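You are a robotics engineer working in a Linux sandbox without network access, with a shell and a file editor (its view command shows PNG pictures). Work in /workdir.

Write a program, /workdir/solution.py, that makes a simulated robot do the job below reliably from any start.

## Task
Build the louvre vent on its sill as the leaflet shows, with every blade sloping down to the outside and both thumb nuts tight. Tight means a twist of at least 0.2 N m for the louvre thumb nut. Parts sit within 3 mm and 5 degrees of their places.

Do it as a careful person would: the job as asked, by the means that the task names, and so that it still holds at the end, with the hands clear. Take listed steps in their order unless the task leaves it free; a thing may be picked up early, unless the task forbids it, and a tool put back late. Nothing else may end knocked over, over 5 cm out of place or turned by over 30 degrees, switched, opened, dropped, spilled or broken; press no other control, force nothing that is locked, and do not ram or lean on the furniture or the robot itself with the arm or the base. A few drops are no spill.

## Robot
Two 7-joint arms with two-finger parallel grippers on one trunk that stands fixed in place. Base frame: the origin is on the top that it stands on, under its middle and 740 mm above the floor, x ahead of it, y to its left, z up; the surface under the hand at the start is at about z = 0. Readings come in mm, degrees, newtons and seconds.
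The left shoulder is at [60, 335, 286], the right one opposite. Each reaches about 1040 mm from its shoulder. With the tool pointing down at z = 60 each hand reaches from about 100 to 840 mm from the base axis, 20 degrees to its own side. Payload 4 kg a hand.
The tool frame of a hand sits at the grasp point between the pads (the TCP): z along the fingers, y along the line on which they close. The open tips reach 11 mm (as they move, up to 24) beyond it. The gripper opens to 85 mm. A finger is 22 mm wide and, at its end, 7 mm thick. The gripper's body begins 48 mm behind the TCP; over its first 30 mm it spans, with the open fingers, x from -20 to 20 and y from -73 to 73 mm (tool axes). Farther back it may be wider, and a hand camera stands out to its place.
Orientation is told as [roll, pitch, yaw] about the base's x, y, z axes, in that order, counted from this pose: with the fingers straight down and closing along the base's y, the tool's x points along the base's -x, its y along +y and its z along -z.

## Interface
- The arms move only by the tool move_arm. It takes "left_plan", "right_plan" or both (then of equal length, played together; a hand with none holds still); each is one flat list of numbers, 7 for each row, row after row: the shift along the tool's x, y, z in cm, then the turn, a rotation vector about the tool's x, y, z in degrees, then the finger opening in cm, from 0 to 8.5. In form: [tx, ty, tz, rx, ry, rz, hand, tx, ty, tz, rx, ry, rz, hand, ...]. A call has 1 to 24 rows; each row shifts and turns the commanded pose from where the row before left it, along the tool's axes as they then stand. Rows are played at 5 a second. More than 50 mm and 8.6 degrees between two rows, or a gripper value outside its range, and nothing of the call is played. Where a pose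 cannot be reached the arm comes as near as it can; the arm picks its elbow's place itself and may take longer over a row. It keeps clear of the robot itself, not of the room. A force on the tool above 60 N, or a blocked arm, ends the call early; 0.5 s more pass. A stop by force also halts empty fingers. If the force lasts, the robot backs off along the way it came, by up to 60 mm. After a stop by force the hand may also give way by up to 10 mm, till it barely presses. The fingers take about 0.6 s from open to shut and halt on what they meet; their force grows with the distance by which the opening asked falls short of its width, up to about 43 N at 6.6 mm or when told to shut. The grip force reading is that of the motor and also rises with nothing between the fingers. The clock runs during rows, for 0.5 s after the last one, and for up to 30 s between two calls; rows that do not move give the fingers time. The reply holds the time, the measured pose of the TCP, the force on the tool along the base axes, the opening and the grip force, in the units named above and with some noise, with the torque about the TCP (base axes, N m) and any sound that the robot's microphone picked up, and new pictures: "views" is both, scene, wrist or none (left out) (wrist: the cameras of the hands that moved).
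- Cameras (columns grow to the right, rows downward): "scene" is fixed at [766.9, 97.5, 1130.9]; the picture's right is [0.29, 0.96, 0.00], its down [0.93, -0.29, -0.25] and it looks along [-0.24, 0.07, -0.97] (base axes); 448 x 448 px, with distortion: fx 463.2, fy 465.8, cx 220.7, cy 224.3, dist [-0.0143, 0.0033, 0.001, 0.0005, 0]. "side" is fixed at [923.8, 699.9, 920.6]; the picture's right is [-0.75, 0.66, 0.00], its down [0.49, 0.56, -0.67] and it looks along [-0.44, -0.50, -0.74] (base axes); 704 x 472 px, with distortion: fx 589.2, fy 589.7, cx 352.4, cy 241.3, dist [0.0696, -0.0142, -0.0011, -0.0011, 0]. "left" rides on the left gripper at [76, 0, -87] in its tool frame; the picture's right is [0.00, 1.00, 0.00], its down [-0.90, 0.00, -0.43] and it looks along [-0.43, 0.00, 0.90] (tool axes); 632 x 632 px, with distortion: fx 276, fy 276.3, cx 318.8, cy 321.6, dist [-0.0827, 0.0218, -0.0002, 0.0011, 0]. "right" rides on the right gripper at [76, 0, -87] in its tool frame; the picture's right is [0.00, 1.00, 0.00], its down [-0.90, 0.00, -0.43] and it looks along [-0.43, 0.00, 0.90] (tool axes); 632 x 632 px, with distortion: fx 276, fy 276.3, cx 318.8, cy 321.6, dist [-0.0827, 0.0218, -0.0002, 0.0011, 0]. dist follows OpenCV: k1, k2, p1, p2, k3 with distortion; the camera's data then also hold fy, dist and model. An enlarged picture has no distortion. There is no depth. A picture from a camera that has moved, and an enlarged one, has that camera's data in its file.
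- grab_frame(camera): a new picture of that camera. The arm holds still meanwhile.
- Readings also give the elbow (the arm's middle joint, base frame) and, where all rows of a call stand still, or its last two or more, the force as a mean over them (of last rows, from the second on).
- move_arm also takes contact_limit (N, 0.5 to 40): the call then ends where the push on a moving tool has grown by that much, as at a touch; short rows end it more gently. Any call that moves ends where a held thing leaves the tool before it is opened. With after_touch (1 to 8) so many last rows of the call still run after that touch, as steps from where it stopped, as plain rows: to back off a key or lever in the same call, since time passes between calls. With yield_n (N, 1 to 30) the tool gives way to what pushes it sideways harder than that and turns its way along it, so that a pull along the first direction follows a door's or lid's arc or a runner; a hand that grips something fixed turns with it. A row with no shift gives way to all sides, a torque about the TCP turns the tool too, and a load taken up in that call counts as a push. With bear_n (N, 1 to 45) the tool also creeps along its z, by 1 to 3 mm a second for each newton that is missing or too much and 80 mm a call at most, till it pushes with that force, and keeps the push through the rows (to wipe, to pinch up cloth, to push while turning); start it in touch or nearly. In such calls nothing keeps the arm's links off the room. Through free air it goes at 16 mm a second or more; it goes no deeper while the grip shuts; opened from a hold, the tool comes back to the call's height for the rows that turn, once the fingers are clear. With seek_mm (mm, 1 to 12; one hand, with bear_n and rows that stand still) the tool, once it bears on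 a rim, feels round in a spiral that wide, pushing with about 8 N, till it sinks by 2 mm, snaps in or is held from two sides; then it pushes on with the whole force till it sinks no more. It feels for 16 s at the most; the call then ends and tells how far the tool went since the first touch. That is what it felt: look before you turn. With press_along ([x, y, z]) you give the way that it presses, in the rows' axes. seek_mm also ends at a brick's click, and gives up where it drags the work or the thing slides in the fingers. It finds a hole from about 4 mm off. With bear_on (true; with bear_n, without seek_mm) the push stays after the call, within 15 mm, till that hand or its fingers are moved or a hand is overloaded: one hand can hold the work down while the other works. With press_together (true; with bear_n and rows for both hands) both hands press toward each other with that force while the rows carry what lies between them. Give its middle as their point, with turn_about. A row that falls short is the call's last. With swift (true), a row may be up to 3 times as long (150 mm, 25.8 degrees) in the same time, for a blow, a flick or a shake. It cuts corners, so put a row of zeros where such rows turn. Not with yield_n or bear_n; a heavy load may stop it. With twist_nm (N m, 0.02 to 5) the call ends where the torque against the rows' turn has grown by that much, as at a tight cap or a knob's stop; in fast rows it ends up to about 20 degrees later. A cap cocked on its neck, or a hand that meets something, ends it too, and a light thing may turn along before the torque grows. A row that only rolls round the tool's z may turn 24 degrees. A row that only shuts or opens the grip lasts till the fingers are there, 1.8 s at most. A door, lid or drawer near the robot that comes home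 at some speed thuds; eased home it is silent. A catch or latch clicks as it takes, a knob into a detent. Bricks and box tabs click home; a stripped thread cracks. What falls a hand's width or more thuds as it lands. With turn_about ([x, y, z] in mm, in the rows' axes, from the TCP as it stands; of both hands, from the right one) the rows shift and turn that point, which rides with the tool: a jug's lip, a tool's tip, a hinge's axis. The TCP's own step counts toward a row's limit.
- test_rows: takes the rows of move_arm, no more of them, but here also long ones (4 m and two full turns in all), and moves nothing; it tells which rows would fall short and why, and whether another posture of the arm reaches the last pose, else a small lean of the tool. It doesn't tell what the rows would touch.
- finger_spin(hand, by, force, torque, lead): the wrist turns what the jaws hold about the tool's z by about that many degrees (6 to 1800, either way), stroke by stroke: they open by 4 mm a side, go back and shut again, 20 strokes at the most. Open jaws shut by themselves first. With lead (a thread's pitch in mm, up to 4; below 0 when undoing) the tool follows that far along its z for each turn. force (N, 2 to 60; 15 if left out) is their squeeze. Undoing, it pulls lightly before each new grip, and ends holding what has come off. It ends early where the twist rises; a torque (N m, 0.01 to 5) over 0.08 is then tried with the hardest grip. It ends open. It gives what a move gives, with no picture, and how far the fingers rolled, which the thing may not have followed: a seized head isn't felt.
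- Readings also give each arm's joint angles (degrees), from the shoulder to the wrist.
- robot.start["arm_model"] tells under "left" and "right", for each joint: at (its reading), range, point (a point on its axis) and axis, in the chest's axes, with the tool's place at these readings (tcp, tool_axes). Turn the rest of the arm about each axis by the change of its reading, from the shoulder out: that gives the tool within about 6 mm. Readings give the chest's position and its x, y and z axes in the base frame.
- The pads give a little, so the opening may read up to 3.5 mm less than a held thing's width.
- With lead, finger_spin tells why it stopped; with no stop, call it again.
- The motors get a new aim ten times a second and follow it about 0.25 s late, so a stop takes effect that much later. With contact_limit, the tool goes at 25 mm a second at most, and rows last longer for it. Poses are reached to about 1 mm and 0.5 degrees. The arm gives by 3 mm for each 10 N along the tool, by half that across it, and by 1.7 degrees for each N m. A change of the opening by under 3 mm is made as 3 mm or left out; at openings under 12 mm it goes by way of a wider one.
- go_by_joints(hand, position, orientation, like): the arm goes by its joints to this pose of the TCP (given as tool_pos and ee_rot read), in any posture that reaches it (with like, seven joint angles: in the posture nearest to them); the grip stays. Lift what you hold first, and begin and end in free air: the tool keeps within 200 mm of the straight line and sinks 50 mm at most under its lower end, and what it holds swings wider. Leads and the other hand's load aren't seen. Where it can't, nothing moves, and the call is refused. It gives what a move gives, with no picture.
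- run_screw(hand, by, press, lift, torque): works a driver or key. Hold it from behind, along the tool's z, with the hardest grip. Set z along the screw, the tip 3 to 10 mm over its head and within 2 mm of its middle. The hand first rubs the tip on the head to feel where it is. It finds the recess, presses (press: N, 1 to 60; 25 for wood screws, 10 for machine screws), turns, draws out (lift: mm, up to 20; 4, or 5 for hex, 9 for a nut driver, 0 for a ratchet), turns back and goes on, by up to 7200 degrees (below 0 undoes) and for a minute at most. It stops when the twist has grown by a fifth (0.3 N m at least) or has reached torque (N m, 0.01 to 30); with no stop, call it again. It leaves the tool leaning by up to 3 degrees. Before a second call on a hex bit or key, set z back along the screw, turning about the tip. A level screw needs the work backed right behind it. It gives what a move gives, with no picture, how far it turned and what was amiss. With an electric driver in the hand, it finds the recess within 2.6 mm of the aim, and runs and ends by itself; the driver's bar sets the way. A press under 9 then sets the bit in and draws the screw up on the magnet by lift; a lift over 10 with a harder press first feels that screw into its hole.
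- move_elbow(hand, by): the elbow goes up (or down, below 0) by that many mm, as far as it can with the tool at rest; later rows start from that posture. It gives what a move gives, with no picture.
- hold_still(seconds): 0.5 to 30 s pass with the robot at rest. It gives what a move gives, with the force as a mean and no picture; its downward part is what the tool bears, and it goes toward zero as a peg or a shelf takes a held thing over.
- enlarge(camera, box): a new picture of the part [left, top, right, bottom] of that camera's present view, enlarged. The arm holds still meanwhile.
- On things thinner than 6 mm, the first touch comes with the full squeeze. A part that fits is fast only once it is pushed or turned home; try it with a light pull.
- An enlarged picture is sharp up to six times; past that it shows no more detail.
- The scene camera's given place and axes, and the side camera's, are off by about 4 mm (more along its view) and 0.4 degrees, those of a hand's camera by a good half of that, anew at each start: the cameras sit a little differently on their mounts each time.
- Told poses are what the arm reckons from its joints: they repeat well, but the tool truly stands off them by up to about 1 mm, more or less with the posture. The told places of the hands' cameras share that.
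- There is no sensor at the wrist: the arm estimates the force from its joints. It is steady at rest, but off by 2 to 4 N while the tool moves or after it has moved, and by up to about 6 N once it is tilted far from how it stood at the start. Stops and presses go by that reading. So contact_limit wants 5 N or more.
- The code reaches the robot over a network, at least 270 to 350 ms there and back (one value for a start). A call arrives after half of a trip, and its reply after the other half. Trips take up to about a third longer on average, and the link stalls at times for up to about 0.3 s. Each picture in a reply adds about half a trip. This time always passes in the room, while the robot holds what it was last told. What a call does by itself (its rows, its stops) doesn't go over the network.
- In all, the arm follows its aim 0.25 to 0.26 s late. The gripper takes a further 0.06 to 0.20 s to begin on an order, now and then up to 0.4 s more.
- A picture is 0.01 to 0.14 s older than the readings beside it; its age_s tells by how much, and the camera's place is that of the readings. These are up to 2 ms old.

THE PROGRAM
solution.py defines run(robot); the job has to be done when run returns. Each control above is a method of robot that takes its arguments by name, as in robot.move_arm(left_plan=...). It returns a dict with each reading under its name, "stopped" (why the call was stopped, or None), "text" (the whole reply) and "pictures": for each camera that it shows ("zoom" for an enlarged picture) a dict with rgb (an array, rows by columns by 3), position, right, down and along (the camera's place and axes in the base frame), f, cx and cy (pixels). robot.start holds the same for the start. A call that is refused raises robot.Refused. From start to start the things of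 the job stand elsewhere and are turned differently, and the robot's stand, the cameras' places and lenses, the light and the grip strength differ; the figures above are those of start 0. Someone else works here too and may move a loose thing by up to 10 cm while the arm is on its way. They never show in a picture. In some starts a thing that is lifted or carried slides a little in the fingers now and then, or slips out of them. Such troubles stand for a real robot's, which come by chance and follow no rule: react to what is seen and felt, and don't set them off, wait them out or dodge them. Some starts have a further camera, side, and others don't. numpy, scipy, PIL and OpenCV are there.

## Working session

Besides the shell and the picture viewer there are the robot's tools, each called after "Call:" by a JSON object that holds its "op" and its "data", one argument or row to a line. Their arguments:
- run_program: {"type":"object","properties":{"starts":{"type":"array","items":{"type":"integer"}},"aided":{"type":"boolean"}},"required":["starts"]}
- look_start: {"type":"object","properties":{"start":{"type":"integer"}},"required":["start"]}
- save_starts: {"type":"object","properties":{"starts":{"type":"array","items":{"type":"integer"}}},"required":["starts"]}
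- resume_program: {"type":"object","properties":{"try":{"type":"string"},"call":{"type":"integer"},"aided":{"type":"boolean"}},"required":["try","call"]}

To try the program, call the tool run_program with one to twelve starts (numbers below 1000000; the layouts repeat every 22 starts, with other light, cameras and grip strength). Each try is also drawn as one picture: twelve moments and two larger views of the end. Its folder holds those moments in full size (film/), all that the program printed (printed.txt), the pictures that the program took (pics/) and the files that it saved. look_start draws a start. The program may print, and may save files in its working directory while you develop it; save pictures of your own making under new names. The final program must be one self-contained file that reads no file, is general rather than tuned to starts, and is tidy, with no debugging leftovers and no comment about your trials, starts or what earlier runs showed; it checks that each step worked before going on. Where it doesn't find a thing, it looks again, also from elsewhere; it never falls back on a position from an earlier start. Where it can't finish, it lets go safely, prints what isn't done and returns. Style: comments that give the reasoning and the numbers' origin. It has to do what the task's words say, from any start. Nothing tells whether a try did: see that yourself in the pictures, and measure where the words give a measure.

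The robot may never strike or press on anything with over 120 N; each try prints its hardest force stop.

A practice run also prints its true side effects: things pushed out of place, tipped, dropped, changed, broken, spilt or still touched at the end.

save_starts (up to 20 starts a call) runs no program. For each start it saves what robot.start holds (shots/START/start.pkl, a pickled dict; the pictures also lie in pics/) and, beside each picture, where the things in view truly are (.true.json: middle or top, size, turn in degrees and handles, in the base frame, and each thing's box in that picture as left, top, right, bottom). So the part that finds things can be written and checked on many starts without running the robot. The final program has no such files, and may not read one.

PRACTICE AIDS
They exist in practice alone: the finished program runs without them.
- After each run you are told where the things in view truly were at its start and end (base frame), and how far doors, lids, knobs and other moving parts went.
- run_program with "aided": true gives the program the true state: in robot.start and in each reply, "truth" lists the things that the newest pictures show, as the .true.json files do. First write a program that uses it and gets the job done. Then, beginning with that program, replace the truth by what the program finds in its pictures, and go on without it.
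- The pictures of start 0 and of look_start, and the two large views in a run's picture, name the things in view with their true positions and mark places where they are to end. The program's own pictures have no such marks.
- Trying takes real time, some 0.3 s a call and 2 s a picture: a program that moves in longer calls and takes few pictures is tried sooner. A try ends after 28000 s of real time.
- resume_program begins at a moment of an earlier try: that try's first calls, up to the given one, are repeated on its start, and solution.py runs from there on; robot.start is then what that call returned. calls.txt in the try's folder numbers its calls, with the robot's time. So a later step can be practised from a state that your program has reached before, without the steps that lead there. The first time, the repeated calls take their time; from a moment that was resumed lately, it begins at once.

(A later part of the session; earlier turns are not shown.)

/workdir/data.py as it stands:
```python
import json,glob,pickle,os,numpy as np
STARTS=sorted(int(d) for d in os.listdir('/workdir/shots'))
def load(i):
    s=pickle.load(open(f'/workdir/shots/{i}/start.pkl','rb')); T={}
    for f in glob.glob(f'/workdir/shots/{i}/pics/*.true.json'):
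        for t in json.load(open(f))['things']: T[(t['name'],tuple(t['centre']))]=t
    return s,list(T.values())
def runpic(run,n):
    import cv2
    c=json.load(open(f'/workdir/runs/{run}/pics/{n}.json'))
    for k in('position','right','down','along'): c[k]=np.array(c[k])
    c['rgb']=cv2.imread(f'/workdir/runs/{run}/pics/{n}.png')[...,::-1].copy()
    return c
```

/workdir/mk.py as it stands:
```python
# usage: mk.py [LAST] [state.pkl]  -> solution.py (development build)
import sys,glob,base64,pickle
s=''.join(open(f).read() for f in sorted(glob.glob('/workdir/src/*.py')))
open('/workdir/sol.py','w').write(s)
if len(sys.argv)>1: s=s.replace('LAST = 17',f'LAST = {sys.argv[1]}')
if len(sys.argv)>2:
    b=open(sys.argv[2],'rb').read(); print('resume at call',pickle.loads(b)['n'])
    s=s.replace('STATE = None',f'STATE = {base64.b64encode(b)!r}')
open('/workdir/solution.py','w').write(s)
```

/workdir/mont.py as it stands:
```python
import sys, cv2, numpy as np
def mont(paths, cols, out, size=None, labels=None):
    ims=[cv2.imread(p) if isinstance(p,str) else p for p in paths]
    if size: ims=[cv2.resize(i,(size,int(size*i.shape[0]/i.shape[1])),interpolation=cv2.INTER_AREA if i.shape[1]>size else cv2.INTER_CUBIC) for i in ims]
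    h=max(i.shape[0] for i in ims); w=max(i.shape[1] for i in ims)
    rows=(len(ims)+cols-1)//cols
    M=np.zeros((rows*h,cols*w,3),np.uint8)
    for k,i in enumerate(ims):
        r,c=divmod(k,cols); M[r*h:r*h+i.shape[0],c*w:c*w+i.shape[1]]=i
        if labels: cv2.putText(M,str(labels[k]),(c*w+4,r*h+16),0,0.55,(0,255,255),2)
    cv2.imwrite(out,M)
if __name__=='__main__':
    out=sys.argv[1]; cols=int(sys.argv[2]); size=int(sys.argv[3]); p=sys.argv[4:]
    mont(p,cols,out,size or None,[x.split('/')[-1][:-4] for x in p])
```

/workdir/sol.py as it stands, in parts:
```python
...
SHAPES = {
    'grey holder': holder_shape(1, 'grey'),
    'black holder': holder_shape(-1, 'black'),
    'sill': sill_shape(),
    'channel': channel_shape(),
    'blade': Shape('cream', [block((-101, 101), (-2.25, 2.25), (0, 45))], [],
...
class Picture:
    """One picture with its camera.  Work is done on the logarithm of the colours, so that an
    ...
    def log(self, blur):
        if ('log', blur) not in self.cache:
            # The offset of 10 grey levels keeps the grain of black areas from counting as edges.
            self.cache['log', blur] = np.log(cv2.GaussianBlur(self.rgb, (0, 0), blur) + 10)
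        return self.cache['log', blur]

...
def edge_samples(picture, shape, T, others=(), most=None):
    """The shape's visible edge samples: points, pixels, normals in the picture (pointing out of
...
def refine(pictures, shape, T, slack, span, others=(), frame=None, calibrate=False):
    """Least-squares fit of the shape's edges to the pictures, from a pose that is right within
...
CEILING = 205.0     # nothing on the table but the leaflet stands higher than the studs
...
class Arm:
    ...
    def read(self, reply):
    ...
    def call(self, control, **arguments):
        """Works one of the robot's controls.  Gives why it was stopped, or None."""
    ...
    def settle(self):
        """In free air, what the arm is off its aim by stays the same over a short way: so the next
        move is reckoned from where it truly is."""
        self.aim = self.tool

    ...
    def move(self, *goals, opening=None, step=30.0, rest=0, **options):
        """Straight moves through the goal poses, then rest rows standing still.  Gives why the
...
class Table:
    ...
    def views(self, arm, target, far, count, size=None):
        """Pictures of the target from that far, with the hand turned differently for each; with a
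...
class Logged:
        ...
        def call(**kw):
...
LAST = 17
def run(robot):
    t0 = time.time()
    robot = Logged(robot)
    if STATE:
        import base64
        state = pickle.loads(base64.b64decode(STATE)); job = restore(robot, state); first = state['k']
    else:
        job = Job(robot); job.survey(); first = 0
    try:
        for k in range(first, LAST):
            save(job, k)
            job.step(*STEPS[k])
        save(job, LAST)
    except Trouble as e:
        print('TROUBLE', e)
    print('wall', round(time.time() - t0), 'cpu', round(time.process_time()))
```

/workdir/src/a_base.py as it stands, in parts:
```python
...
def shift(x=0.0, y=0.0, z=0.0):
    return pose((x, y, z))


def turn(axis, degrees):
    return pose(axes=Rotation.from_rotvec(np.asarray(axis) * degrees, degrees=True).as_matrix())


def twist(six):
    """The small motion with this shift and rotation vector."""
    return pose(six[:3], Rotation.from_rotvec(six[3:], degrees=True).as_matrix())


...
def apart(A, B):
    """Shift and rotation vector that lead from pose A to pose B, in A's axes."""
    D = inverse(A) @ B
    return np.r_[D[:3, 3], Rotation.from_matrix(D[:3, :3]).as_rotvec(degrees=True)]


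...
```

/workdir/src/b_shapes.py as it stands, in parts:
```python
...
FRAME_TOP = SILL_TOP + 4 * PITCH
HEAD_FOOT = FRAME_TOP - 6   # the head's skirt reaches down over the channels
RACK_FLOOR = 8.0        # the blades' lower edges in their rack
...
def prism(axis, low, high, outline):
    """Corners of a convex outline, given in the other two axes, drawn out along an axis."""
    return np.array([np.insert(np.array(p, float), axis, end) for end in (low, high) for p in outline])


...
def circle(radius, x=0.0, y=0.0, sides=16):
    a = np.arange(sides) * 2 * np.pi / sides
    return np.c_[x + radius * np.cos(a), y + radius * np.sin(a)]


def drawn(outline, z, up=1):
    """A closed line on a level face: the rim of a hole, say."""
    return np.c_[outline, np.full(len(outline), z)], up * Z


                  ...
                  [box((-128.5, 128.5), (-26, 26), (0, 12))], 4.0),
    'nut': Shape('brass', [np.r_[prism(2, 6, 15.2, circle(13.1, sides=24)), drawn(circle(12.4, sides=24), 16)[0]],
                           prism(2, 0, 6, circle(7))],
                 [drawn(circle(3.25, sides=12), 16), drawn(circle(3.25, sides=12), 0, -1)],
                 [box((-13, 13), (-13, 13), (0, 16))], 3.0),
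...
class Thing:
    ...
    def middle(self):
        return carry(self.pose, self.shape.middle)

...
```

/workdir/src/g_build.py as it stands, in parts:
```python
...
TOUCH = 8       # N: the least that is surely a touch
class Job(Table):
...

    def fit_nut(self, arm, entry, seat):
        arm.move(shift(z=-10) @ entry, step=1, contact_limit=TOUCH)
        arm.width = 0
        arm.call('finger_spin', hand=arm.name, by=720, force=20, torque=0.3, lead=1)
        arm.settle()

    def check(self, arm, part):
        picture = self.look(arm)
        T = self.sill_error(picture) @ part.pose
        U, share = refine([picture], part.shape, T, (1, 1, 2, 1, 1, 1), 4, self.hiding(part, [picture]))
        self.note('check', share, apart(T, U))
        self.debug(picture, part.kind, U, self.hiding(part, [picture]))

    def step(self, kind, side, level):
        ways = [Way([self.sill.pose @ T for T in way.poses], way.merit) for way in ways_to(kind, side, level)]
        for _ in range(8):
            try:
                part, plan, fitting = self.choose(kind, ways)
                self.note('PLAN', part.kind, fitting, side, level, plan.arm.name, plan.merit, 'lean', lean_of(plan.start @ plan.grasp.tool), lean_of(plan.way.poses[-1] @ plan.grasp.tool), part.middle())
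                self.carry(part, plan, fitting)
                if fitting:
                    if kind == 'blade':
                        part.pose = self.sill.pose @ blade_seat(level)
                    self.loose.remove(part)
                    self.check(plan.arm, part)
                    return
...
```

View /workdir/v/m.png

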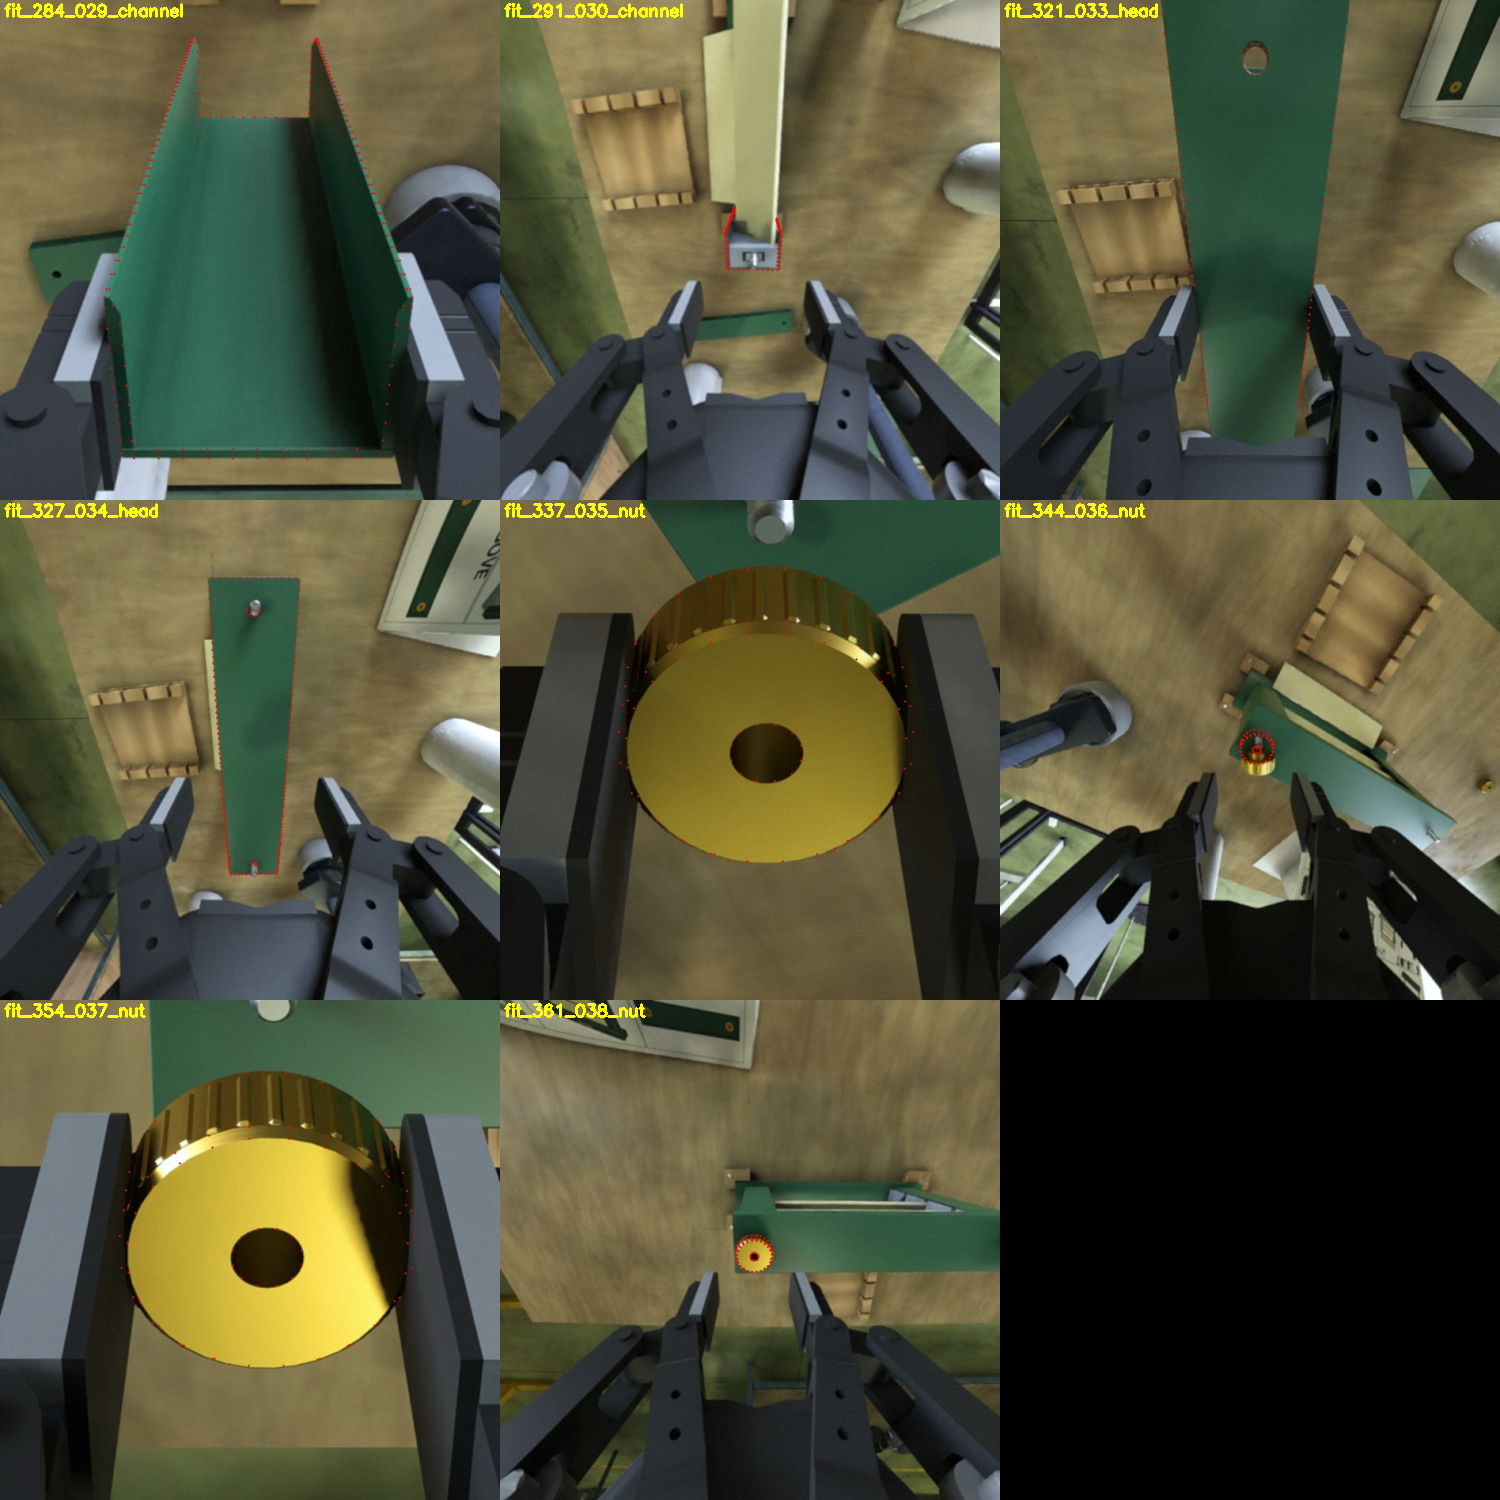

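```bash
cd /workdir
cat > solution.py <<'E'
def run(robot):
    s = robot.start
    print({k: s[k] for k in ('time_s','left_tool_pos','left_ee_rot','left_finger_gap','left_grip_force','stopped')})
    robot.enlarge(camera='scene', box=[130,150,290,310])
    robot.grab_frame(camera='left')
    r = robot.move_arm(left_plan=[0,0,0,0,0,0,2.0], views='wrist')
    for k in range(3):
        r = robot.move_arm(left_plan=[0,0,-1,0,0,0,2.0], views='wrist')
        print({k: r[k] for k in ('time_s','left_tool_pos','left_ft_force','left_finger_gap','stopped')})
    robot.enlarge(camera='scene', box=[130,150,290,310])
E
```

```text
(no output)
```

Call:
{"op": "resume_program", "data": {
  "try": "014_start8",
  "call": 90
}}

```text
start 8: the program ran to its end; ended at 347 s after 7 calls; force stops 0; side effects: none; picture: runs/016_start8/film.png
truly, at the start (base frame, mm): blade holder middle [619.0, -121.0, 20.0], turned 124.0 degrees; blade holder middle [334.0, 118.0, 20.0], turned 140.0 degrees; louvre blade middle [467.0, 53.0, 31.0], turned 140.0 degrees; blade holder middle [656.0, -168.0, 20.0], turned 113.0 degrees; blade holder middle [318.0, 193.0, 20.0], turned 129.0 degrees; louvre blade middle [444.0, 26.0, 31.0], turned 140.0 degrees; blade holder middle [550.0, -179.0, 20.0], turned 142.0 degrees; blade holder middle [222.0, 26.0, 20.0], turned 138.0 degrees; louvre blade middle [422.0, 0.0, 31.0], turned 140.0 degrees; blade holder middle [530.0, -266.0, 20.0], turned 170.0 degrees; blade holder middle [224.0, 120.0, 20.0], turned 152.0 degrees; louvre blade middle [399.0, -27.0, 31.0], turned 140.0 degrees; louvre head middle [123.0, 157.0, 6.0], turned -127.0 degrees; jamb channel middle [361.0, -324.0, 80.0], turned 134.0 degrees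; jamb channel middle [136.0, -100.0, 80.0], turned -48.0 degrees; louvre thumb nut middle [703.0, -232.0, 8.0], turned 105.0 degrees
truly, at the end (base frame, mm): blade holder middle [619.0, -121.0, 20.0], turned 124.0 degrees; blade holder middle [334.0, 118.0, 20.0], turned 140.0 degrees; louvre blade middle [467.0, 53.0, 31.0], turned 140.0 degrees; blade holder middle [415.0, -203.0, 40.0], turned 135.0 degrees; blade holder middle [318.0, 193.0, 20.0], turned 129.0 degrees; louvre blade middle [444.0, 26.0, 31.0], turned 140.0 degrees; blade holder middle [550.0, -179.0, 20.0], turned 142.0 degrees; blade holder middle [264.0, -52.0, 40.0], turned 135.0 degrees; louvre blade middle [422.0, 0.0, 31.0], turned 140.0 degrees; blade holder middle [530.0, -266.0, 20.0], turned 170.0 degrees; blade holder middle [224.0, 120.0, 20.0], turned 152.0 degrees; louvre blade middle [338.0, -127.0, 42.0], turned 135.0 degrees; louvre head middle [123.0, 157.0, 6.0], turned -127.0 degrees; jamb channel middle [361.0, -324.0, 80.0], turned 134.0 degrees; jamb channel middle [136.0, -100.0, 80.0], turned -48.0 degrees; louvre thumb nut middle [703.0, -232.0, 8.0], turned 105.0 degrees
{'time_s': 339.8, 'left_tool_pos': [335.6, -131.7, 71.1], 'left_ee_rot': [-25.0, 0.1, 134.7], 'left_finger_gap': 4.3, 'left_grip_force': 27.7, 'stopped': None}
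{'time_s': 343.6, 'left_tool_pos': [332.4, -133.8, 79.9], 'left_ft_force': [-1.9, -1.9, -2.1], 'left_finger_gap': 20.2, 'stopped': None}
{'time_s': 344.8, 'left_tool_pos': [330.2, -137.0, 88.2], 'left_ft_force': [-0.7, 0.3, -0.4], 'left_finger_gap': 20.2, 'stopped': None}
{'time_s': 346.1, 'left_tool_pos': [327.0, -140.8, 98.0], 'left_ft_force': [0.0, -1.3, -0.9], 'left_finger_gap': 20.2, 'stopped': None}
```

```bash
cd /workdir && ls runs/016_start8/pics; python3 - <<'E'
import cv2,glob,numpy as np
fs=sorted(glob.glob('runs/016_start8/pics/*_left.png'))
ims=[cv2.resize(cv2.imread(f)[60:480,240:400],None,fx=1.8,fy=1.8) for f in fs]
cv2.imwrite('v/m.png',np.hstack(ims))
E
cat > solution.py <<'E'
def run(robot):
    s = robot.start
    print({k: s[k] for k in ('time_s','left_tool_pos','left_ee_rot','left_finger_gap','left_grip_force','stopped')})
    robot.grab_frame(camera='left')
E
```

```text
119_zoom.json
119_zoom.png
120_left.json
120_left.png
121_left.json
121_left.png
122_left.json
122_left.png
124_left.json
124_left.png
125_left.json
125_left.png
126_zoom.json
126_zoom.png
```

View /workdir/v/m.png

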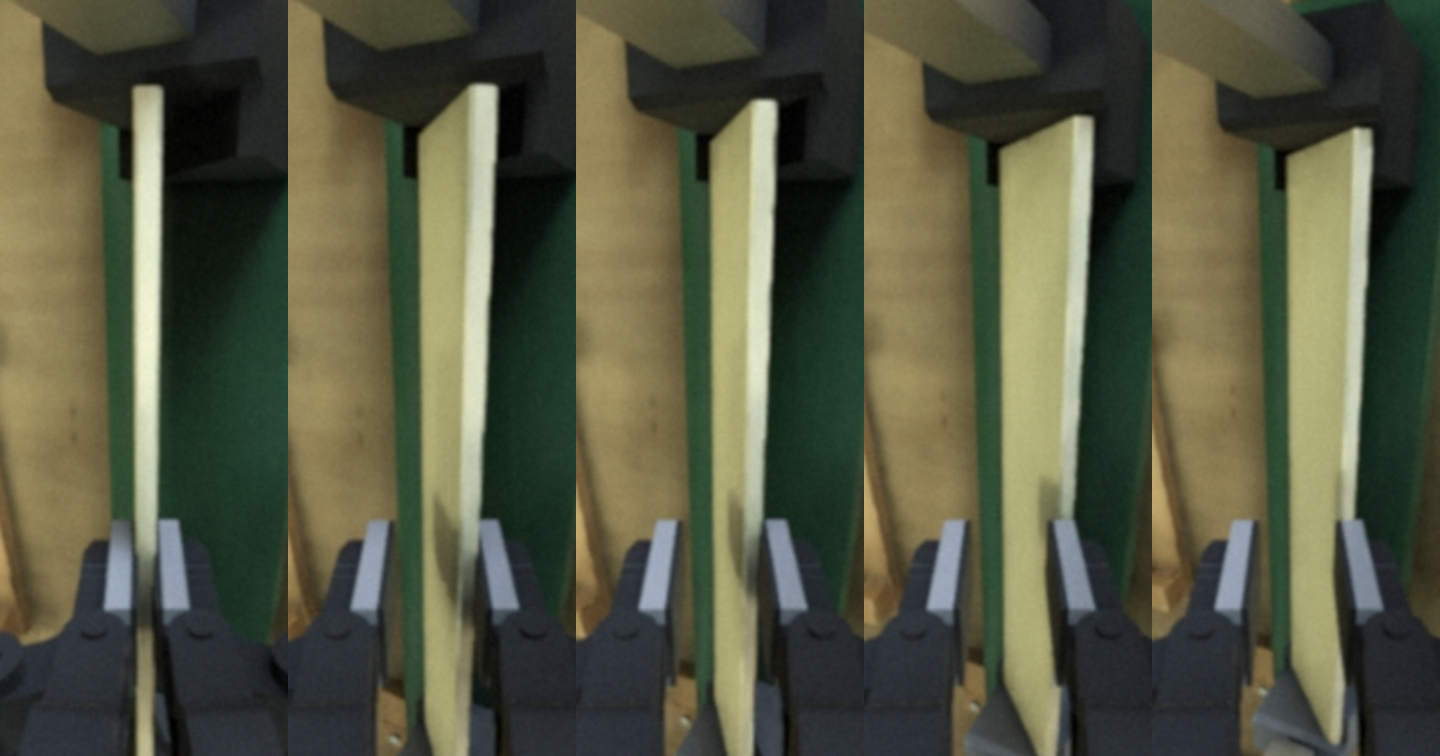

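Call:
{"op": "resume_program", "data": {
  "try": "014_start8",
  "call": 93
}}

```text
start 8: the program ran to its end; ended at 351 s after 1 calls; force stops 0; side effects: none; picture: runs/017_start8/film.png
truly, at the start (base frame, mm): blade holder middle [619.0, -121.0, 20.0], turned 124.0 degrees; blade holder middle [334.0, 118.0, 20.0], turned 140.0 degrees; louvre blade middle [467.0, 53.0, 31.0], turned 140.0 degrees; blade holder middle [656.0, -168.0, 20.0], turned 113.0 degrees; blade holder middle [318.0, 193.0, 20.0], turned 129.0 degrees; louvre blade middle [444.0, 26.0, 31.0], turned 140.0 degrees; blade holder middle [550.0, -179.0, 20.0], turned 142.0 degrees; blade holder middle [222.0, 26.0, 20.0], turned 138.0 degrees; louvre blade middle [422.0, 0.0, 31.0], turned 140.0 degrees; blade holder middle [530.0, -266.0, 20.0], turned 170.0 degrees; blade holder middle [224.0, 120.0, 20.0], turned 152.0 degrees; louvre blade middle [399.0, -27.0, 31.0], turned 140.0 degrees; louvre head middle [123.0, 157.0, 6.0], turned -127.0 degrees; jamb channel middle [361.0, -324.0, 80.0], turned 134.0 degrees; jamb channel middle [136.0, -100.0, 80.0], turned -48.0 degrees; louvre thumb nut middle [703.0, -232.0, 8.0], turned 105.0 degrees
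truly, at the end (base frame, mm): blade holder middle [619.0, -121.0, 20.0], turned 124.0 degrees; blade holder middle [334.0, 118.0, 20.0], turned 140.0 degrees; louvre blade middle [467.0, 53.0, 31.0], turned 140.0 degrees; blade holder middle [415.0, -203.0, 40.0], turned 135.0 degrees; blade holder middle [318.0, 193.0, 20.0], turned 129.0 degrees; louvre blade middle [444.0, 26.0, 31.0], turned 140.0 degrees; blade holder middle [550.0, -179.0, 20.0], turned 142.0 degrees; blade holder middle [264.0, -52.0, 40.0], turned 135.0 degrees; louvre blade middle [422.0, 0.0, 31.0], turned 140.0 degrees; blade holder middle [530.0, -266.0, 20.0], turned 170.0 degrees; blade holder middle [224.0, 120.0, 20.0], turned 152.0 degrees; louvre blade middle [339.0, -127.0, 42.0], turned 135.0 degrees; louvre head middle [123.0, 157.0, 6.0], turned -127.0 degrees; jamb channel middle [361.0, -324.0, 80.0], turned 134.0 degrees; jamb channel middle [136.0, -100.0, 80.0], turned -48.0 degrees; louvre thumb nut middle [703.0, -232.0, 8.0], turned 105.0 degrees
{'time_s': 350.2, 'left_tool_pos': [326.7, -141.2, 265.4], 'left_ee_rot': [-25.0, -0.3, 134.7], 'left_finger_gap': 20.2, 'left_grip_force': 0.0, 'stopped': None}
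```

```bash
cd /workdir && python3 - <<'E'
p='src/b_shapes.py'; s=open(p).read()
s=s.replace("HEAD_FOOT = FRAME_TOP - 6 ","HEAD_FOOT = FRAME_TOP - 7 ")
s=s.replace("prism(2, 6, 15.2, circle(13.1, sides=24)), drawn(circle(12.4, sides=24), 16)[0]","prism(2, 6, 15.2, circle(13.6, sides=24)), drawn(circle(12.9, sides=24), 16)[0]")
s=s.replace("circle(3.25, sides=12)","circle(3.4, sides=12)")
open(p,'w').write(s)
p='src/g_build.py'; s=open(p).read()
old=s[s.index("    def fit_nut("):s.index("    def check(")]
new='''    def fit_nut(self, arm, entry, seat):
        arm.move(shift(z=-10) @ entry, step=1, contact_limit=TOUCH)
        for k in range(3):
            roll = min(96, arm.chain.high[6] - 8 - arm.q[6])
            print('J7', arm.q[6], roll)
            arm.move(arm.aim @ turn(Z, roll), bear_n=5)
            print(arm.reply['text'].split('chest axes')[-1][50:], arm.q)
            arm.settle()
            at = arm.tool
            arm.move(shift(z=3) @ at, step=1, rest=3)
            arm.move(at, step=1, rest=3)
        arm.width = 0
        for k in range(4):
            arm.call('finger_spin', hand=arm.name, by=1800, force=20, torque=0.3, lead=1)
            if 'stopped' in arm.reply['text'].split('chest axes')[-1]:
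                break
        print({k: v for k, v in arm.reply.items() if not k.startswith(('left', 'right', 'pictures', 'chest'))})
        arm.settle()
        arm.move(opening=0, rest=1)
        arm.move(rest=3)
        arm.move(arm.aim @ turn(Z, 16), step=4, twist_nm=0.25)
        print(arm.reply['text'].split('chest axes')[-1][50:])
        arm.move(rest=3)

'''
s=s.replace(old,new)
open(p,'w').write(s)
E
python3 mk.py 16 runs/015_start8/state_15.pkl && python3 - <<'E'
s=open('/workdir/solution.py').read()
s=s.replace("    try:\n        for k in range(first, LAST):","""    nut = [t for t in job.loose if t.kind == 'nut'][1]; arm = job.arms[1]
    job.floor = 60
    ps = job.views(arm, nut.middle(), 200, 4, 16)
    job.floor = CEILING
    arm.move(shift(z=150) @ arm.tool)
    print('fix', apart(np.eye(4), arm.fix).tolist(), nut.middle())
    try:
        for k in range(first, LAST):""")
open('/workdir/solution.py','w').write(s)
E
```

```text
resume at call 327
```

Call:
{"op": "resume_program", "data": {
  "try": "015_start8",
  "call": 327
}}

```text
start 8: the program ran to its end; ended at 1398 s after 42 calls; force stops 0; side effects: none; picture: runs/018_start8/film.png
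truly, at the start (base frame, mm): blade holder middle [619.0, -121.0, 20.0], turned 124.0 degrees; blade holder middle [334.0, 118.0, 20.0], turned 140.0 degrees; louvre blade middle [467.0, 53.0, 31.0], turned 140.0 degrees; blade holder middle [656.0, -168.0, 20.0], turned 113.0 degrees; blade holder middle [318.0, 193.0, 20.0], turned 129.0 degrees; louvre blade middle [444.0, 26.0, 31.0], turned 140.0 degrees; blade holder middle [550.0, -179.0, 20.0], turned 142.0 degrees; blade holder middle [222.0, 26.0, 20.0], turned 138.0 degrees; louvre blade middle [422.0, 0.0, 31.0], turned 140.0 degrees; blade holder middle [530.0, -266.0, 20.0], turned 170.0 degrees; blade holder middle [224.0, 120.0, 20.0], turned 152.0 degrees; louvre blade middle [399.0, -27.0, 31.0], turned 140.0 degrees; louvre head middle [123.0, 157.0, 6.0], turned -127.0 degrees; jamb channel middle [361.0, -324.0, 80.0], turned 134.0 degrees; jamb channel middle [136.0, -100.0, 80.0], turned -48.0 degrees; louvre thumb nut middle [703.0, -232.0, 8.0], turned 105.0 degrees
truly, at the end (base frame, mm): blade holder middle [414.0, -203.0, 120.0], turned 135.0 degrees; blade holder middle [264.0, -52.0, 160.0], turned 135.0 degrees; louvre blade middle [338.0, -127.0, 161.0], turned 135.0 degrees; blade holder middle [414.0, -203.0, 40.0], turned 136.0 degrees; blade holder middle [264.0, -52.0, 120.0], turned 135.0 degrees; louvre blade middle [338.0, -127.0, 121.0], turned 135.0 degrees; blade holder middle [414.0, -203.0, 80.0], turned 135.0 degrees; blade holder middle [265.0, -52.0, 40.0], turned 135.0 degrees; louvre blade middle [339.0, -127.0, 81.0], turned 135.0 degrees; blade holder middle [414.0, -203.0, 160.0], turned 135.0 degrees; blade holder middle [265.0, -52.0, 80.0], turned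 135.0 degrees; louvre blade middle [382.0, -85.0, 2.0], turned 136.0 degrees; louvre head middle [339.0, -127.0, 179.0], turned -45.0 degrees; jamb channel middle [416.0, -204.0, 100.0], turned 135.0 degrees; jamb channel middle [263.0, -50.0, 100.0], turned -45.0 degrees; louvre thumb nut middle [260.0, -48.0, 193.0], turned -84.0 degrees
rs rolled: 692.0 | strokes: 6 | stopped: the twist at the wrist rose to the torque asked for []
{'stopped': 'the twist at the wrist rose to the torque asked for', 'text': 'time_s: 1386.2\nleft_tool_pos: [116.9, 654.9, 379.8]\nleft_ee_rot: [-0.1, 0.0, -180.0]\nleft_ft_force: [-1.7, -2.4, 0.5]\nleft_mean force: [-1.7, -2.5, 0.48]\nleft_moment: [0.33, -0.23, 0.09]\nleft_finger_gap: 61.2\nleft_grip_force: 0.0\nleft_joint angles: [-63.7, 1.7, 17.3, 91.5, -0.5, 86.8, 81.0]\nleft_elbow: [61.1, 345.0, 706.1]\nright_tool_pos: [260.1, -49.0, 215.0]\nright_ee_rot: [1.6, -1.0, 80.6]\nright_ft_force: [-0.3, -0.1, 0.1]\nright_mean force: [-0.4, -0.06, 0.15]\nright_moment: [-0.04, -0.02, 0.09]\nright_finger_gap: 39.2\nright_grip_force: 0.1\nright_joint angles: [101.8, 16.9, 61.9, 113.8, -19.4, 59.8, -130.1]\nright_elbow: [43.1, -203.0, 687.0]\nchest position: [0.1, 0.0, 285.7]\nchest axes: [[1.0, 0.0, 0.0], [0.0, 1.0, 0.0], [0.0, 0.0, 1.0]]\nfingers rolled: 692.0\nstrokes: 6\nstopped: the twist at the wrist rose to the torque asked for', 'time_s': 1386.2, 'fingers rolled': 692.0, 'strokes': 6}
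#362 1388s move_arm right {} [260.1, -49.0, 215.0] [1.6, -1.0, 80.6] F [-0.2, 0.1, 0.2] M [-0.07, -0.06, 0.17] gap 25.9 30.3 
#363 1389s move_arm right {} [260.1, -49.0, 215.0] [1.5, -1.0, 80.6] F [-0.5, 0.0, 0.4] M [-0.07, -0.04, 0.1] gap 25.9 30.8 
#364 1390s move_arm right {'twist_nm': 0.25} [260.1, -48.9, 215.0] [1.4, -1.0, 79.9] F [-0.6, 0.5, 0.9] M [-0.05, 0.03, -0.01] gap 25.9 30.8 stopped in row 3 (right hand): the torque grew by the amount asked; the commanded pose is now the measured one
0]]
stopped in row 3 (right hand): the torque grew by the amount asked; the commanded pose is now the measured one
#365 1392s move_arm right {} [260.1, -48.9, 215.0] [1.4, -1.0, 80.0] F [-0.5, 0.4, 0.8] M [-0.08, -0.04, 0.14] gap 25.9 30.9 
    at seat [112.3    2.09 187.33] [  -1.71   -1.22    2.33   -1.39    1.11 -114.87]
#366 1394s move_arm right {} [260.1, -48.9, 215.0] [1.4, -1.0, 80.1] F [0.0, 0.4, 0.8] M [-0.04, 0.04, 0.15] gap 42.5 0.1 
#367 1396s move_arm right {'contact_limit': 14} [260.5, -48.5, 245.5] [1.3, -1.0, 80.1] F [0.1, 0.9, 0.0] M [-0.2, 0.0, 0.13] gap 42.5 0.1 
#368 1397s move_arm right {'contact_limit': 14} [260.0, -49.2, 257.0] [1.3, -1.0, 80.1] F [-0.7, -0.4, -0.9] M [0.07, -0.04, 0.11] gap 42.5 0.0 
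#369 grab_frame right
    sill 0.76 [-0.37  1.67  0.14  0.    0.    0.09]
    check 0.76 [ 0.65  0.38  0.13  0.21 -0.26 -0.02]
=== state 16 at call 369
wall 688 cpu 2
```

```bash
cd /workdir && cut -c1-230 runs/018_start8/printed.txt | grep -v "go_by_joints\|grab_frame\|enlarge\|^{"| head -60; ls runs/018_start8/pics; python3 mont.py v/m.png 3 500 $(ls runs/018_start8/pics/*zoom.png) runs/018_start8/film/0[01]_*.png
```

```text
#337 1124s move_arm right {} [670.3, -270.1, 261.7] [-0.1, 7.9, 90.0] F [-0.3, -0.2, 1.5] M [0.03, -0.15, 0.08] gap 68.4 0.0 
fix [-2.16573877614735, 3.6976641561267485, 4.026511738935767, -0.2460153925220055, 0.3844825524465376, -0.14205565292077993] [ 670.35 -333.69    8.  ]
=== state 15 at call 337
    PLAN nut True 1 0 right 0.53 lean 0.0 0.0 [ 704.37 -231.95    8.  ]
    locate nut 0.46 0.87 [-1.44  1.06 -0.    0.   -0.    0.  ]
#340 1141s move_arm right {'contact_limit': 14} [701.6, -231.0, 83.2] [-0.1, 0.4, -149.8] F [-0.4, 0.3, 1.7] M [-0.05, -0.19, 0.1] gap 42.5 0.1 
    locate nut 0.64 0.83 [-0.    0.06  0.   -0.   -0.   -0.  ]
#342 1144s move_arm right {'contact_limit': 14} [701.9, -232.4, 28.5] [0.0, -0.1, -149.8] F [0.8, 1.0, 2.2] M [-0.07, 0.03, 0.15] gap 42.5 0.1 
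#343 1146s move_arm right {} [701.9, -232.4, 29.3] [0.0, -0.1, -150.3] F [0.9, 1.1, 2.0] M [-0.13, 0.23, 0.13] gap 25.9 30.6 
#344 1157s move_arm right {'contact_limit': 14} [703.2, -231.2, 264.7] [3.9, 9.2, -149.9] F [0.5, 0.3, -0.1] M [-0.05, 0.0, 0.03] gap 25.9 30.2 
    sill 0.5 [-0.34  1.05  0.43 -0.    0.    0.07]
    held nut 0.75 0.98 [ 0.64 -0.25 -1.16 -0.01  1.49 -0.  ]
#348 1164s move_arm right {'contact_limit': 14} [261.0, -47.9, 232.5] [-0.3, -1.8, -165.3] F [-0.8, 0.2, 6.5] M [-0.09, -0.03, 0.15] gap 25.9 30.2 
#349 1166s move_arm right {'contact_limit': 8} [260.6, -48.2, 230.4] [0.1, -1.1, -165.5] F [-0.1, 0.5, 1.6] M [-0.04, -0.14, 0.22] gap 25.9 30.6 stopped in row 7 (right hand): the force on the tool changed by as much as was asked;
J7 -39.9 96
#350 1170s move_arm right {'bear_n': 5} [260.5, -49.0, 223.5] [1.3, 0.3, 98.7] F [2.3, -1.9, 1.8] M [-0.15, 0.08, 0.23] gap 25.9 30.0 
0]] [  60.8   11.4    8.4  110.5   -2.7   59.5 -132.4]
#351 1172s move_arm right {} [259.6, -48.2, 226.7] [1.3, 0.3, 98.7] F [0.1, 1.0, 0.8] M [-0.1, -0.01, 0.18] gap 25.9 30.3 
#352 1174s move_arm right {} [259.8, -48.5, 225.0] [1.2, 0.4, 98.7] F [1.2, -0.2, 3.2] M [-0.22, 0.0, 0.18] gap 25.9 30.7 
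J7 -132.7 96
#353 1178s move_arm right {'bear_n': 5} [259.5, -47.7, 220.8] [-0.3, 1.4, 3.1] F [-2.7, -3.6, 10.0] M [0.13, -0.11, 0.34] gap 25.9 30.9 
0.0, 1.0]] [ 112.6   44.6  100.7  112.1  -43.8   82.9 -176.6]
#354 1180s move_arm right {} [259.3, -47.9, 220.8] [-0.3, 1.3, 3.1] F [-1.4, -2.3, 2.3] M [0.2, -0.2, 0.28] gap 25.9 30.1 
#355 1182s move_arm right {} [259.2, -48.0, 220.7] [-0.3, 1.3, 3.1] F [-3.0, -2.6, 9.8] M [0.19, -0.2, 0.29] gap 25.9 30.4 
J7 -175.4 96
#356 1183s move_arm right {'bear_n': 5} [259.2, -48.0, 220.7] [-0.3, 1.3, 3.1] F [-3.0, -2.7, 9.8] M [0.18, -0.18, 0.29] gap 25.9 30.6 
0.0, 1.0]] [ 112.5   45.8  101.9  112.3  -44.7   83.9 -175.3]
#357 1185s move_arm right {} [259.1, -48.1, 220.7] [-0.3, 1.2, 3.1] F [-1.1, -1.3, 2.4] M [0.23, -0.21, 0.3] gap 25.9 30.5 
#358 1187s move_arm right {} [259.2, -48.1, 220.7] [-0.3, 1.3, 3.1] F [-2.4, -1.7, 10.0] M [0.14, -0.19, 0.29] gap 25.9 30.7 
#359 1251s finger_spin right {'by': 1800, 'force': 20, 'torque': 0.3, 'lead': 1} [259.6, -48.1, 219.0] [0.3, 1.4, 23.1] F [0.1, 0.2, 1.1] M [-0.03, 0.05, 0.15] gap 39.2 0.1 
      TEXT 0, 0.0, 1.0]] | fingers rolled: 700.0 | strokes: 5 []
#360 1314s finger_spin right {'by': 1800, 'force': 20, 'torque': 0.3, 'lead': 1} [260.1, -48.6, 217.0] [1.3, 0.9, 32.8] F [0.9, 0.3, 0.6] M [-0.03, 0.03, 0.19] gap 39.2 0.0 
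      TEXT 0, 0.0, 1.0]] | fingers rolled: 710.0 | strokes: 5 []
#361 1386s finger_spin right {'by': 1800, 'force': 20, 'torque': 0.3, 'lead': 1} [260.1, -49.0, 215.0] [1.6, -1.0, 80.6] F [-0.3, -0.1, 0.1] M [-0.04, -0.02, 0.09] gap 39.2 0.1 the twist at the wrist rose to the torque asked for
      TEXT 0, 0.0, 1.0]] | fingers rolled: 692.0 | strokes: 6 | stopped: the twist at the wrist rose to the torque asked for []
#362 1388s move_arm right {} [260.1, -49.0, 215.0] [1.6, -1.0, 80.6] F [-0.2, 0.1, 0.2] M [-0.07, -0.06, 0.17] gap 25.9 30.3 
#363 1389s move_arm right {} [260.1, -49.0, 215.0] [1.5, -1.0, 80.6] F [-0.5, 0.0, 0.4] M [-0.07, -0.04, 0.1] gap 25.9 30.8 
#364 1390s move_arm right {'twist_nm': 0.25} [260.1, -48.9, 215.0] [1.4, -1.0, 79.9] F [-0.6, 0.5, 0.9] M [-0.05, 0.03, -0.01] gap 25.9 30.8 stopped in row 3 (right hand): the torque grew by the amount asked; the commanded pose is
0]]
stopped in row 3 (right hand): the torque grew by the amount asked; the commanded pose is now the measured one
#365 1392s move_arm right {} [260.1, -48.9, 215.0] [1.4, -1.0, 80.0] F [-0.5, 0.4, 0.8] M [-0.08, -0.04, 0.14] gap 25.9 30.9 
    at seat [112.3    2.09 187.33] [  -1.71   -1.22    2.33   -1.39    1.11 -114.87]
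#366 1394s move_arm right {} [260.1, -48.9, 215.0] [1.4, -1.0, 80.1] F [0.0, 0.4, 0.8] M [-0.04, 0.04, 0.15] gap 42.5 0.1 
#367 1396s move_arm right {'contact_limit': 14} [260.5, -48.5, 245.5] [1.3, -1.0, 80.1] F [0.1, 0.9, 0.0] M [-0.2, 0.0, 0.13] gap 42.5 0.1 
#368 1397s move_arm right {'contact_limit': 14} [260.0, -49.2, 257.0] [1.3, -1.0, 80.1] F [-0.7, -0.4, -0.9] M [0.07, -0.04, 0.11] gap 42.5 0.0 
    sill 0.76 [-0.37  1.67  0.14  0.    0.    0.09]
    check 0.76 [ 0.65  0.38  0.13  0.21 -0.26 -0.02]
=== state 16 at call 369
wall 688 cpu 2
377_right.json
377_right.png
380_zoom.json
380_zoom.png
382_zoom.json
382_zoom.png
385_zoom.json
385_zoom.png
387_zoom.json
387_zoom.png
390_right.json
390_right.png
392_right.json
392_right.png
397_right.json
397_right.png
398_zoom.json
398_zoom.png
423_right.json
423_right.png
```

View /workdir/v/m.png

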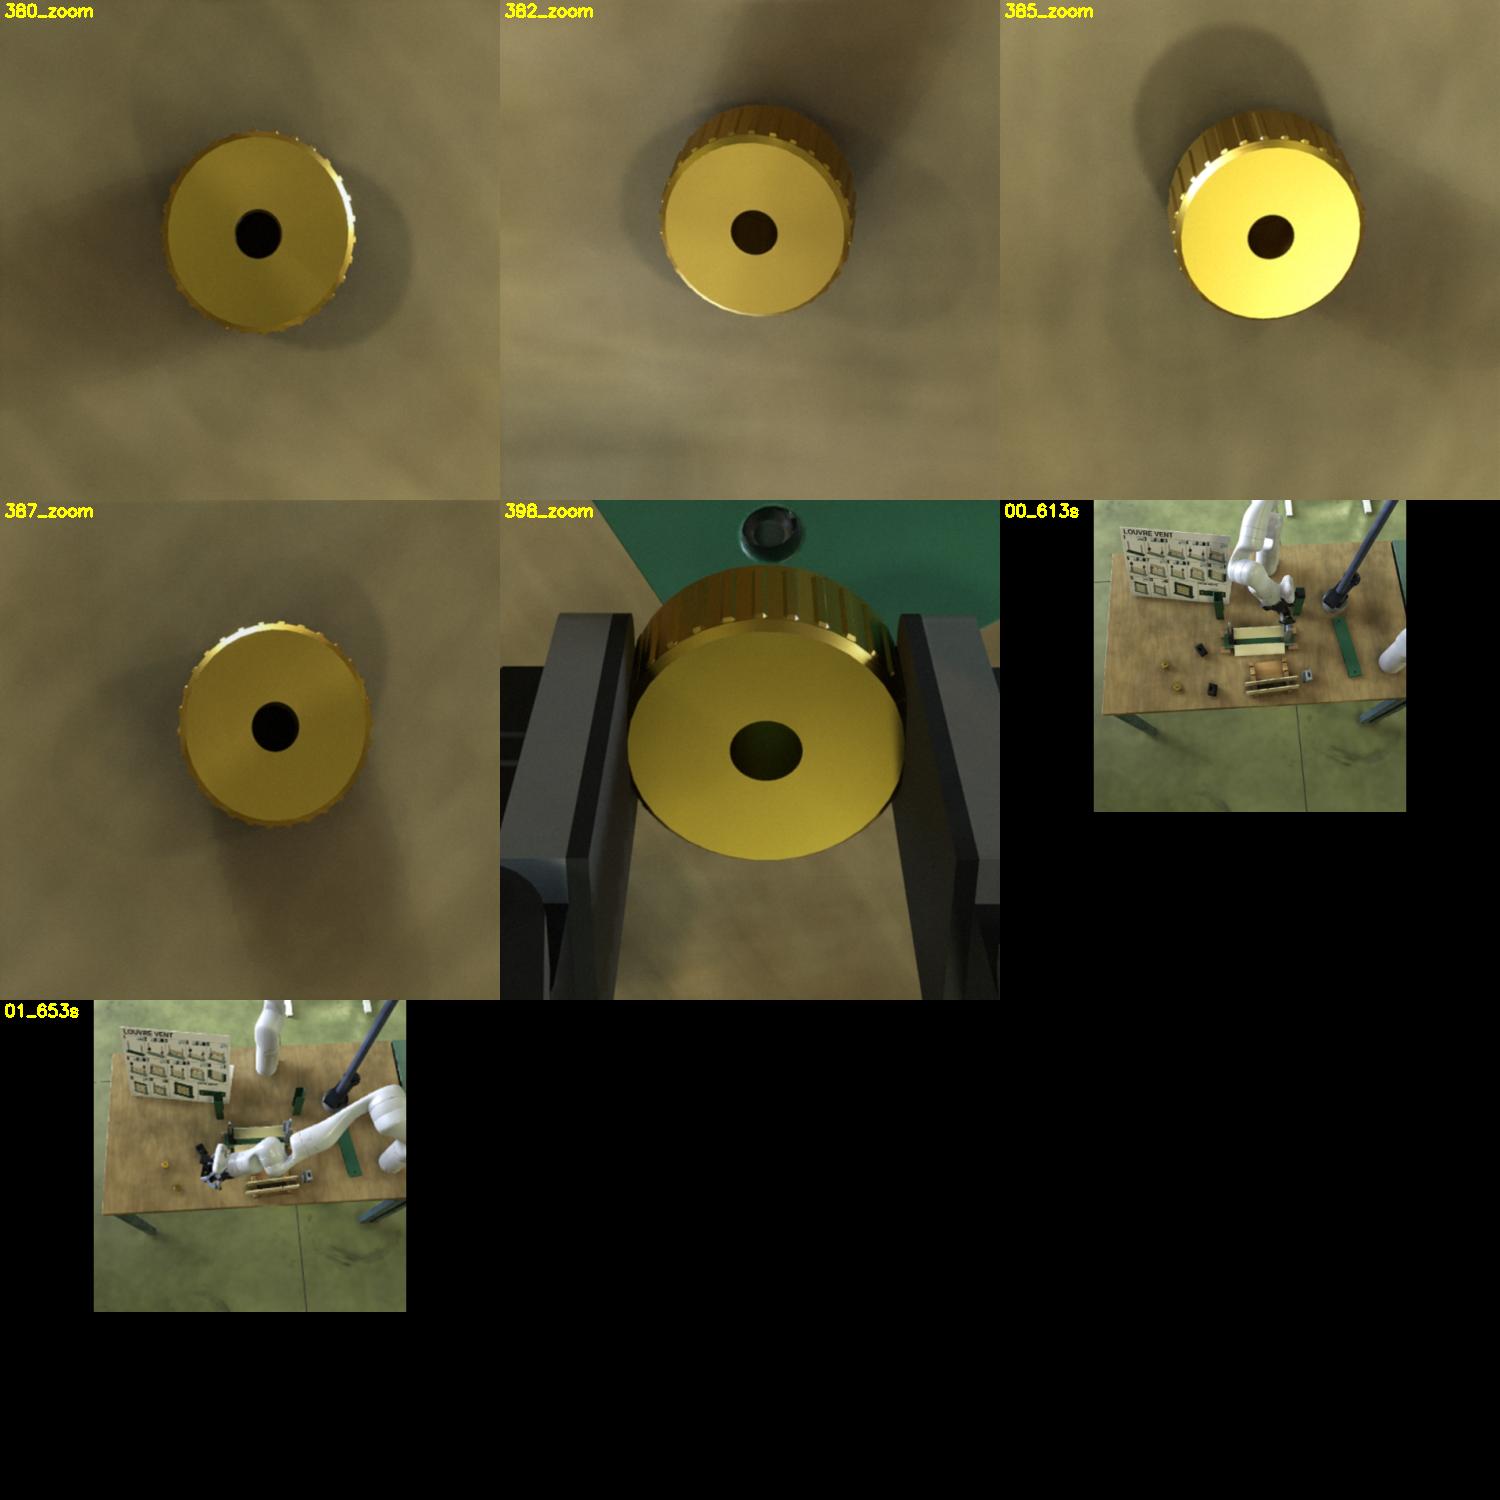

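```bash
cd /workdir
ls runs/015_start8/pics | tail -22 | tr '\n' ' '; python3 - <<'E'
import cv2,numpy as np,glob
from data import *; from sol import *
np.set_printoptions(precision=2,suppress=True)
f=sorted(glob.glob('runs/015_start8/pics/*_right.png'))
ims=[]
a=cv2.imread(f[-5]); print(f[-5]); ims.append(cv2.resize(a[270:370,275:375],(600,600),interpolation=cv2.INTER_CUBIC))
fix=twist(np.array([-2.1657,3.6977,4.0265,-0.246,0.3845,-0.142]))
ps=[Picture(runpic('018_start8',f'{n}_zoom'),np.log(np.array([130,105,70.])),fix) for n in(380,382,385,387)]
T,sh=refine(ps,SHAPES['nut'],shift(669,-333.5),(3,3,3,0,0,0),3); print(T[:3,3],sh)
for p in ps[1:3]:
    im=p.rgb[...,::-1].astype(np.uint8).copy()
    for u,v in edge_samples(p,SHAPES['nut'],T)[1]: cv2.circle(im,(int(round(u)),int(round(v))),1,(0,0,255),-1)
    ims.append(cv2.resize(im[120:420,170:470],(450,600)) if 0 else cv2.resize(im[100:450,190:470],(480,600)))
cv2.imwrite('v/m.png',np.hstack(ims))
E
```

```text
376_right.json 376_right.png 378_right.json 378_right.png 380_right.json 380_right.png 385_right.json 385_right.png 386_zoom.json 386_zoom.png 394_right.json 394_right.png 396_right.json 396_right.png 398_right.json 398_right.png 403_right.json 403_right.png 404_zoom.json 404_zoom.png 412_right.json 412_right.png runs/015_start8/pics/394_right.png
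[ 668.57 -333.13    0.42] 0.9115960055243918
```

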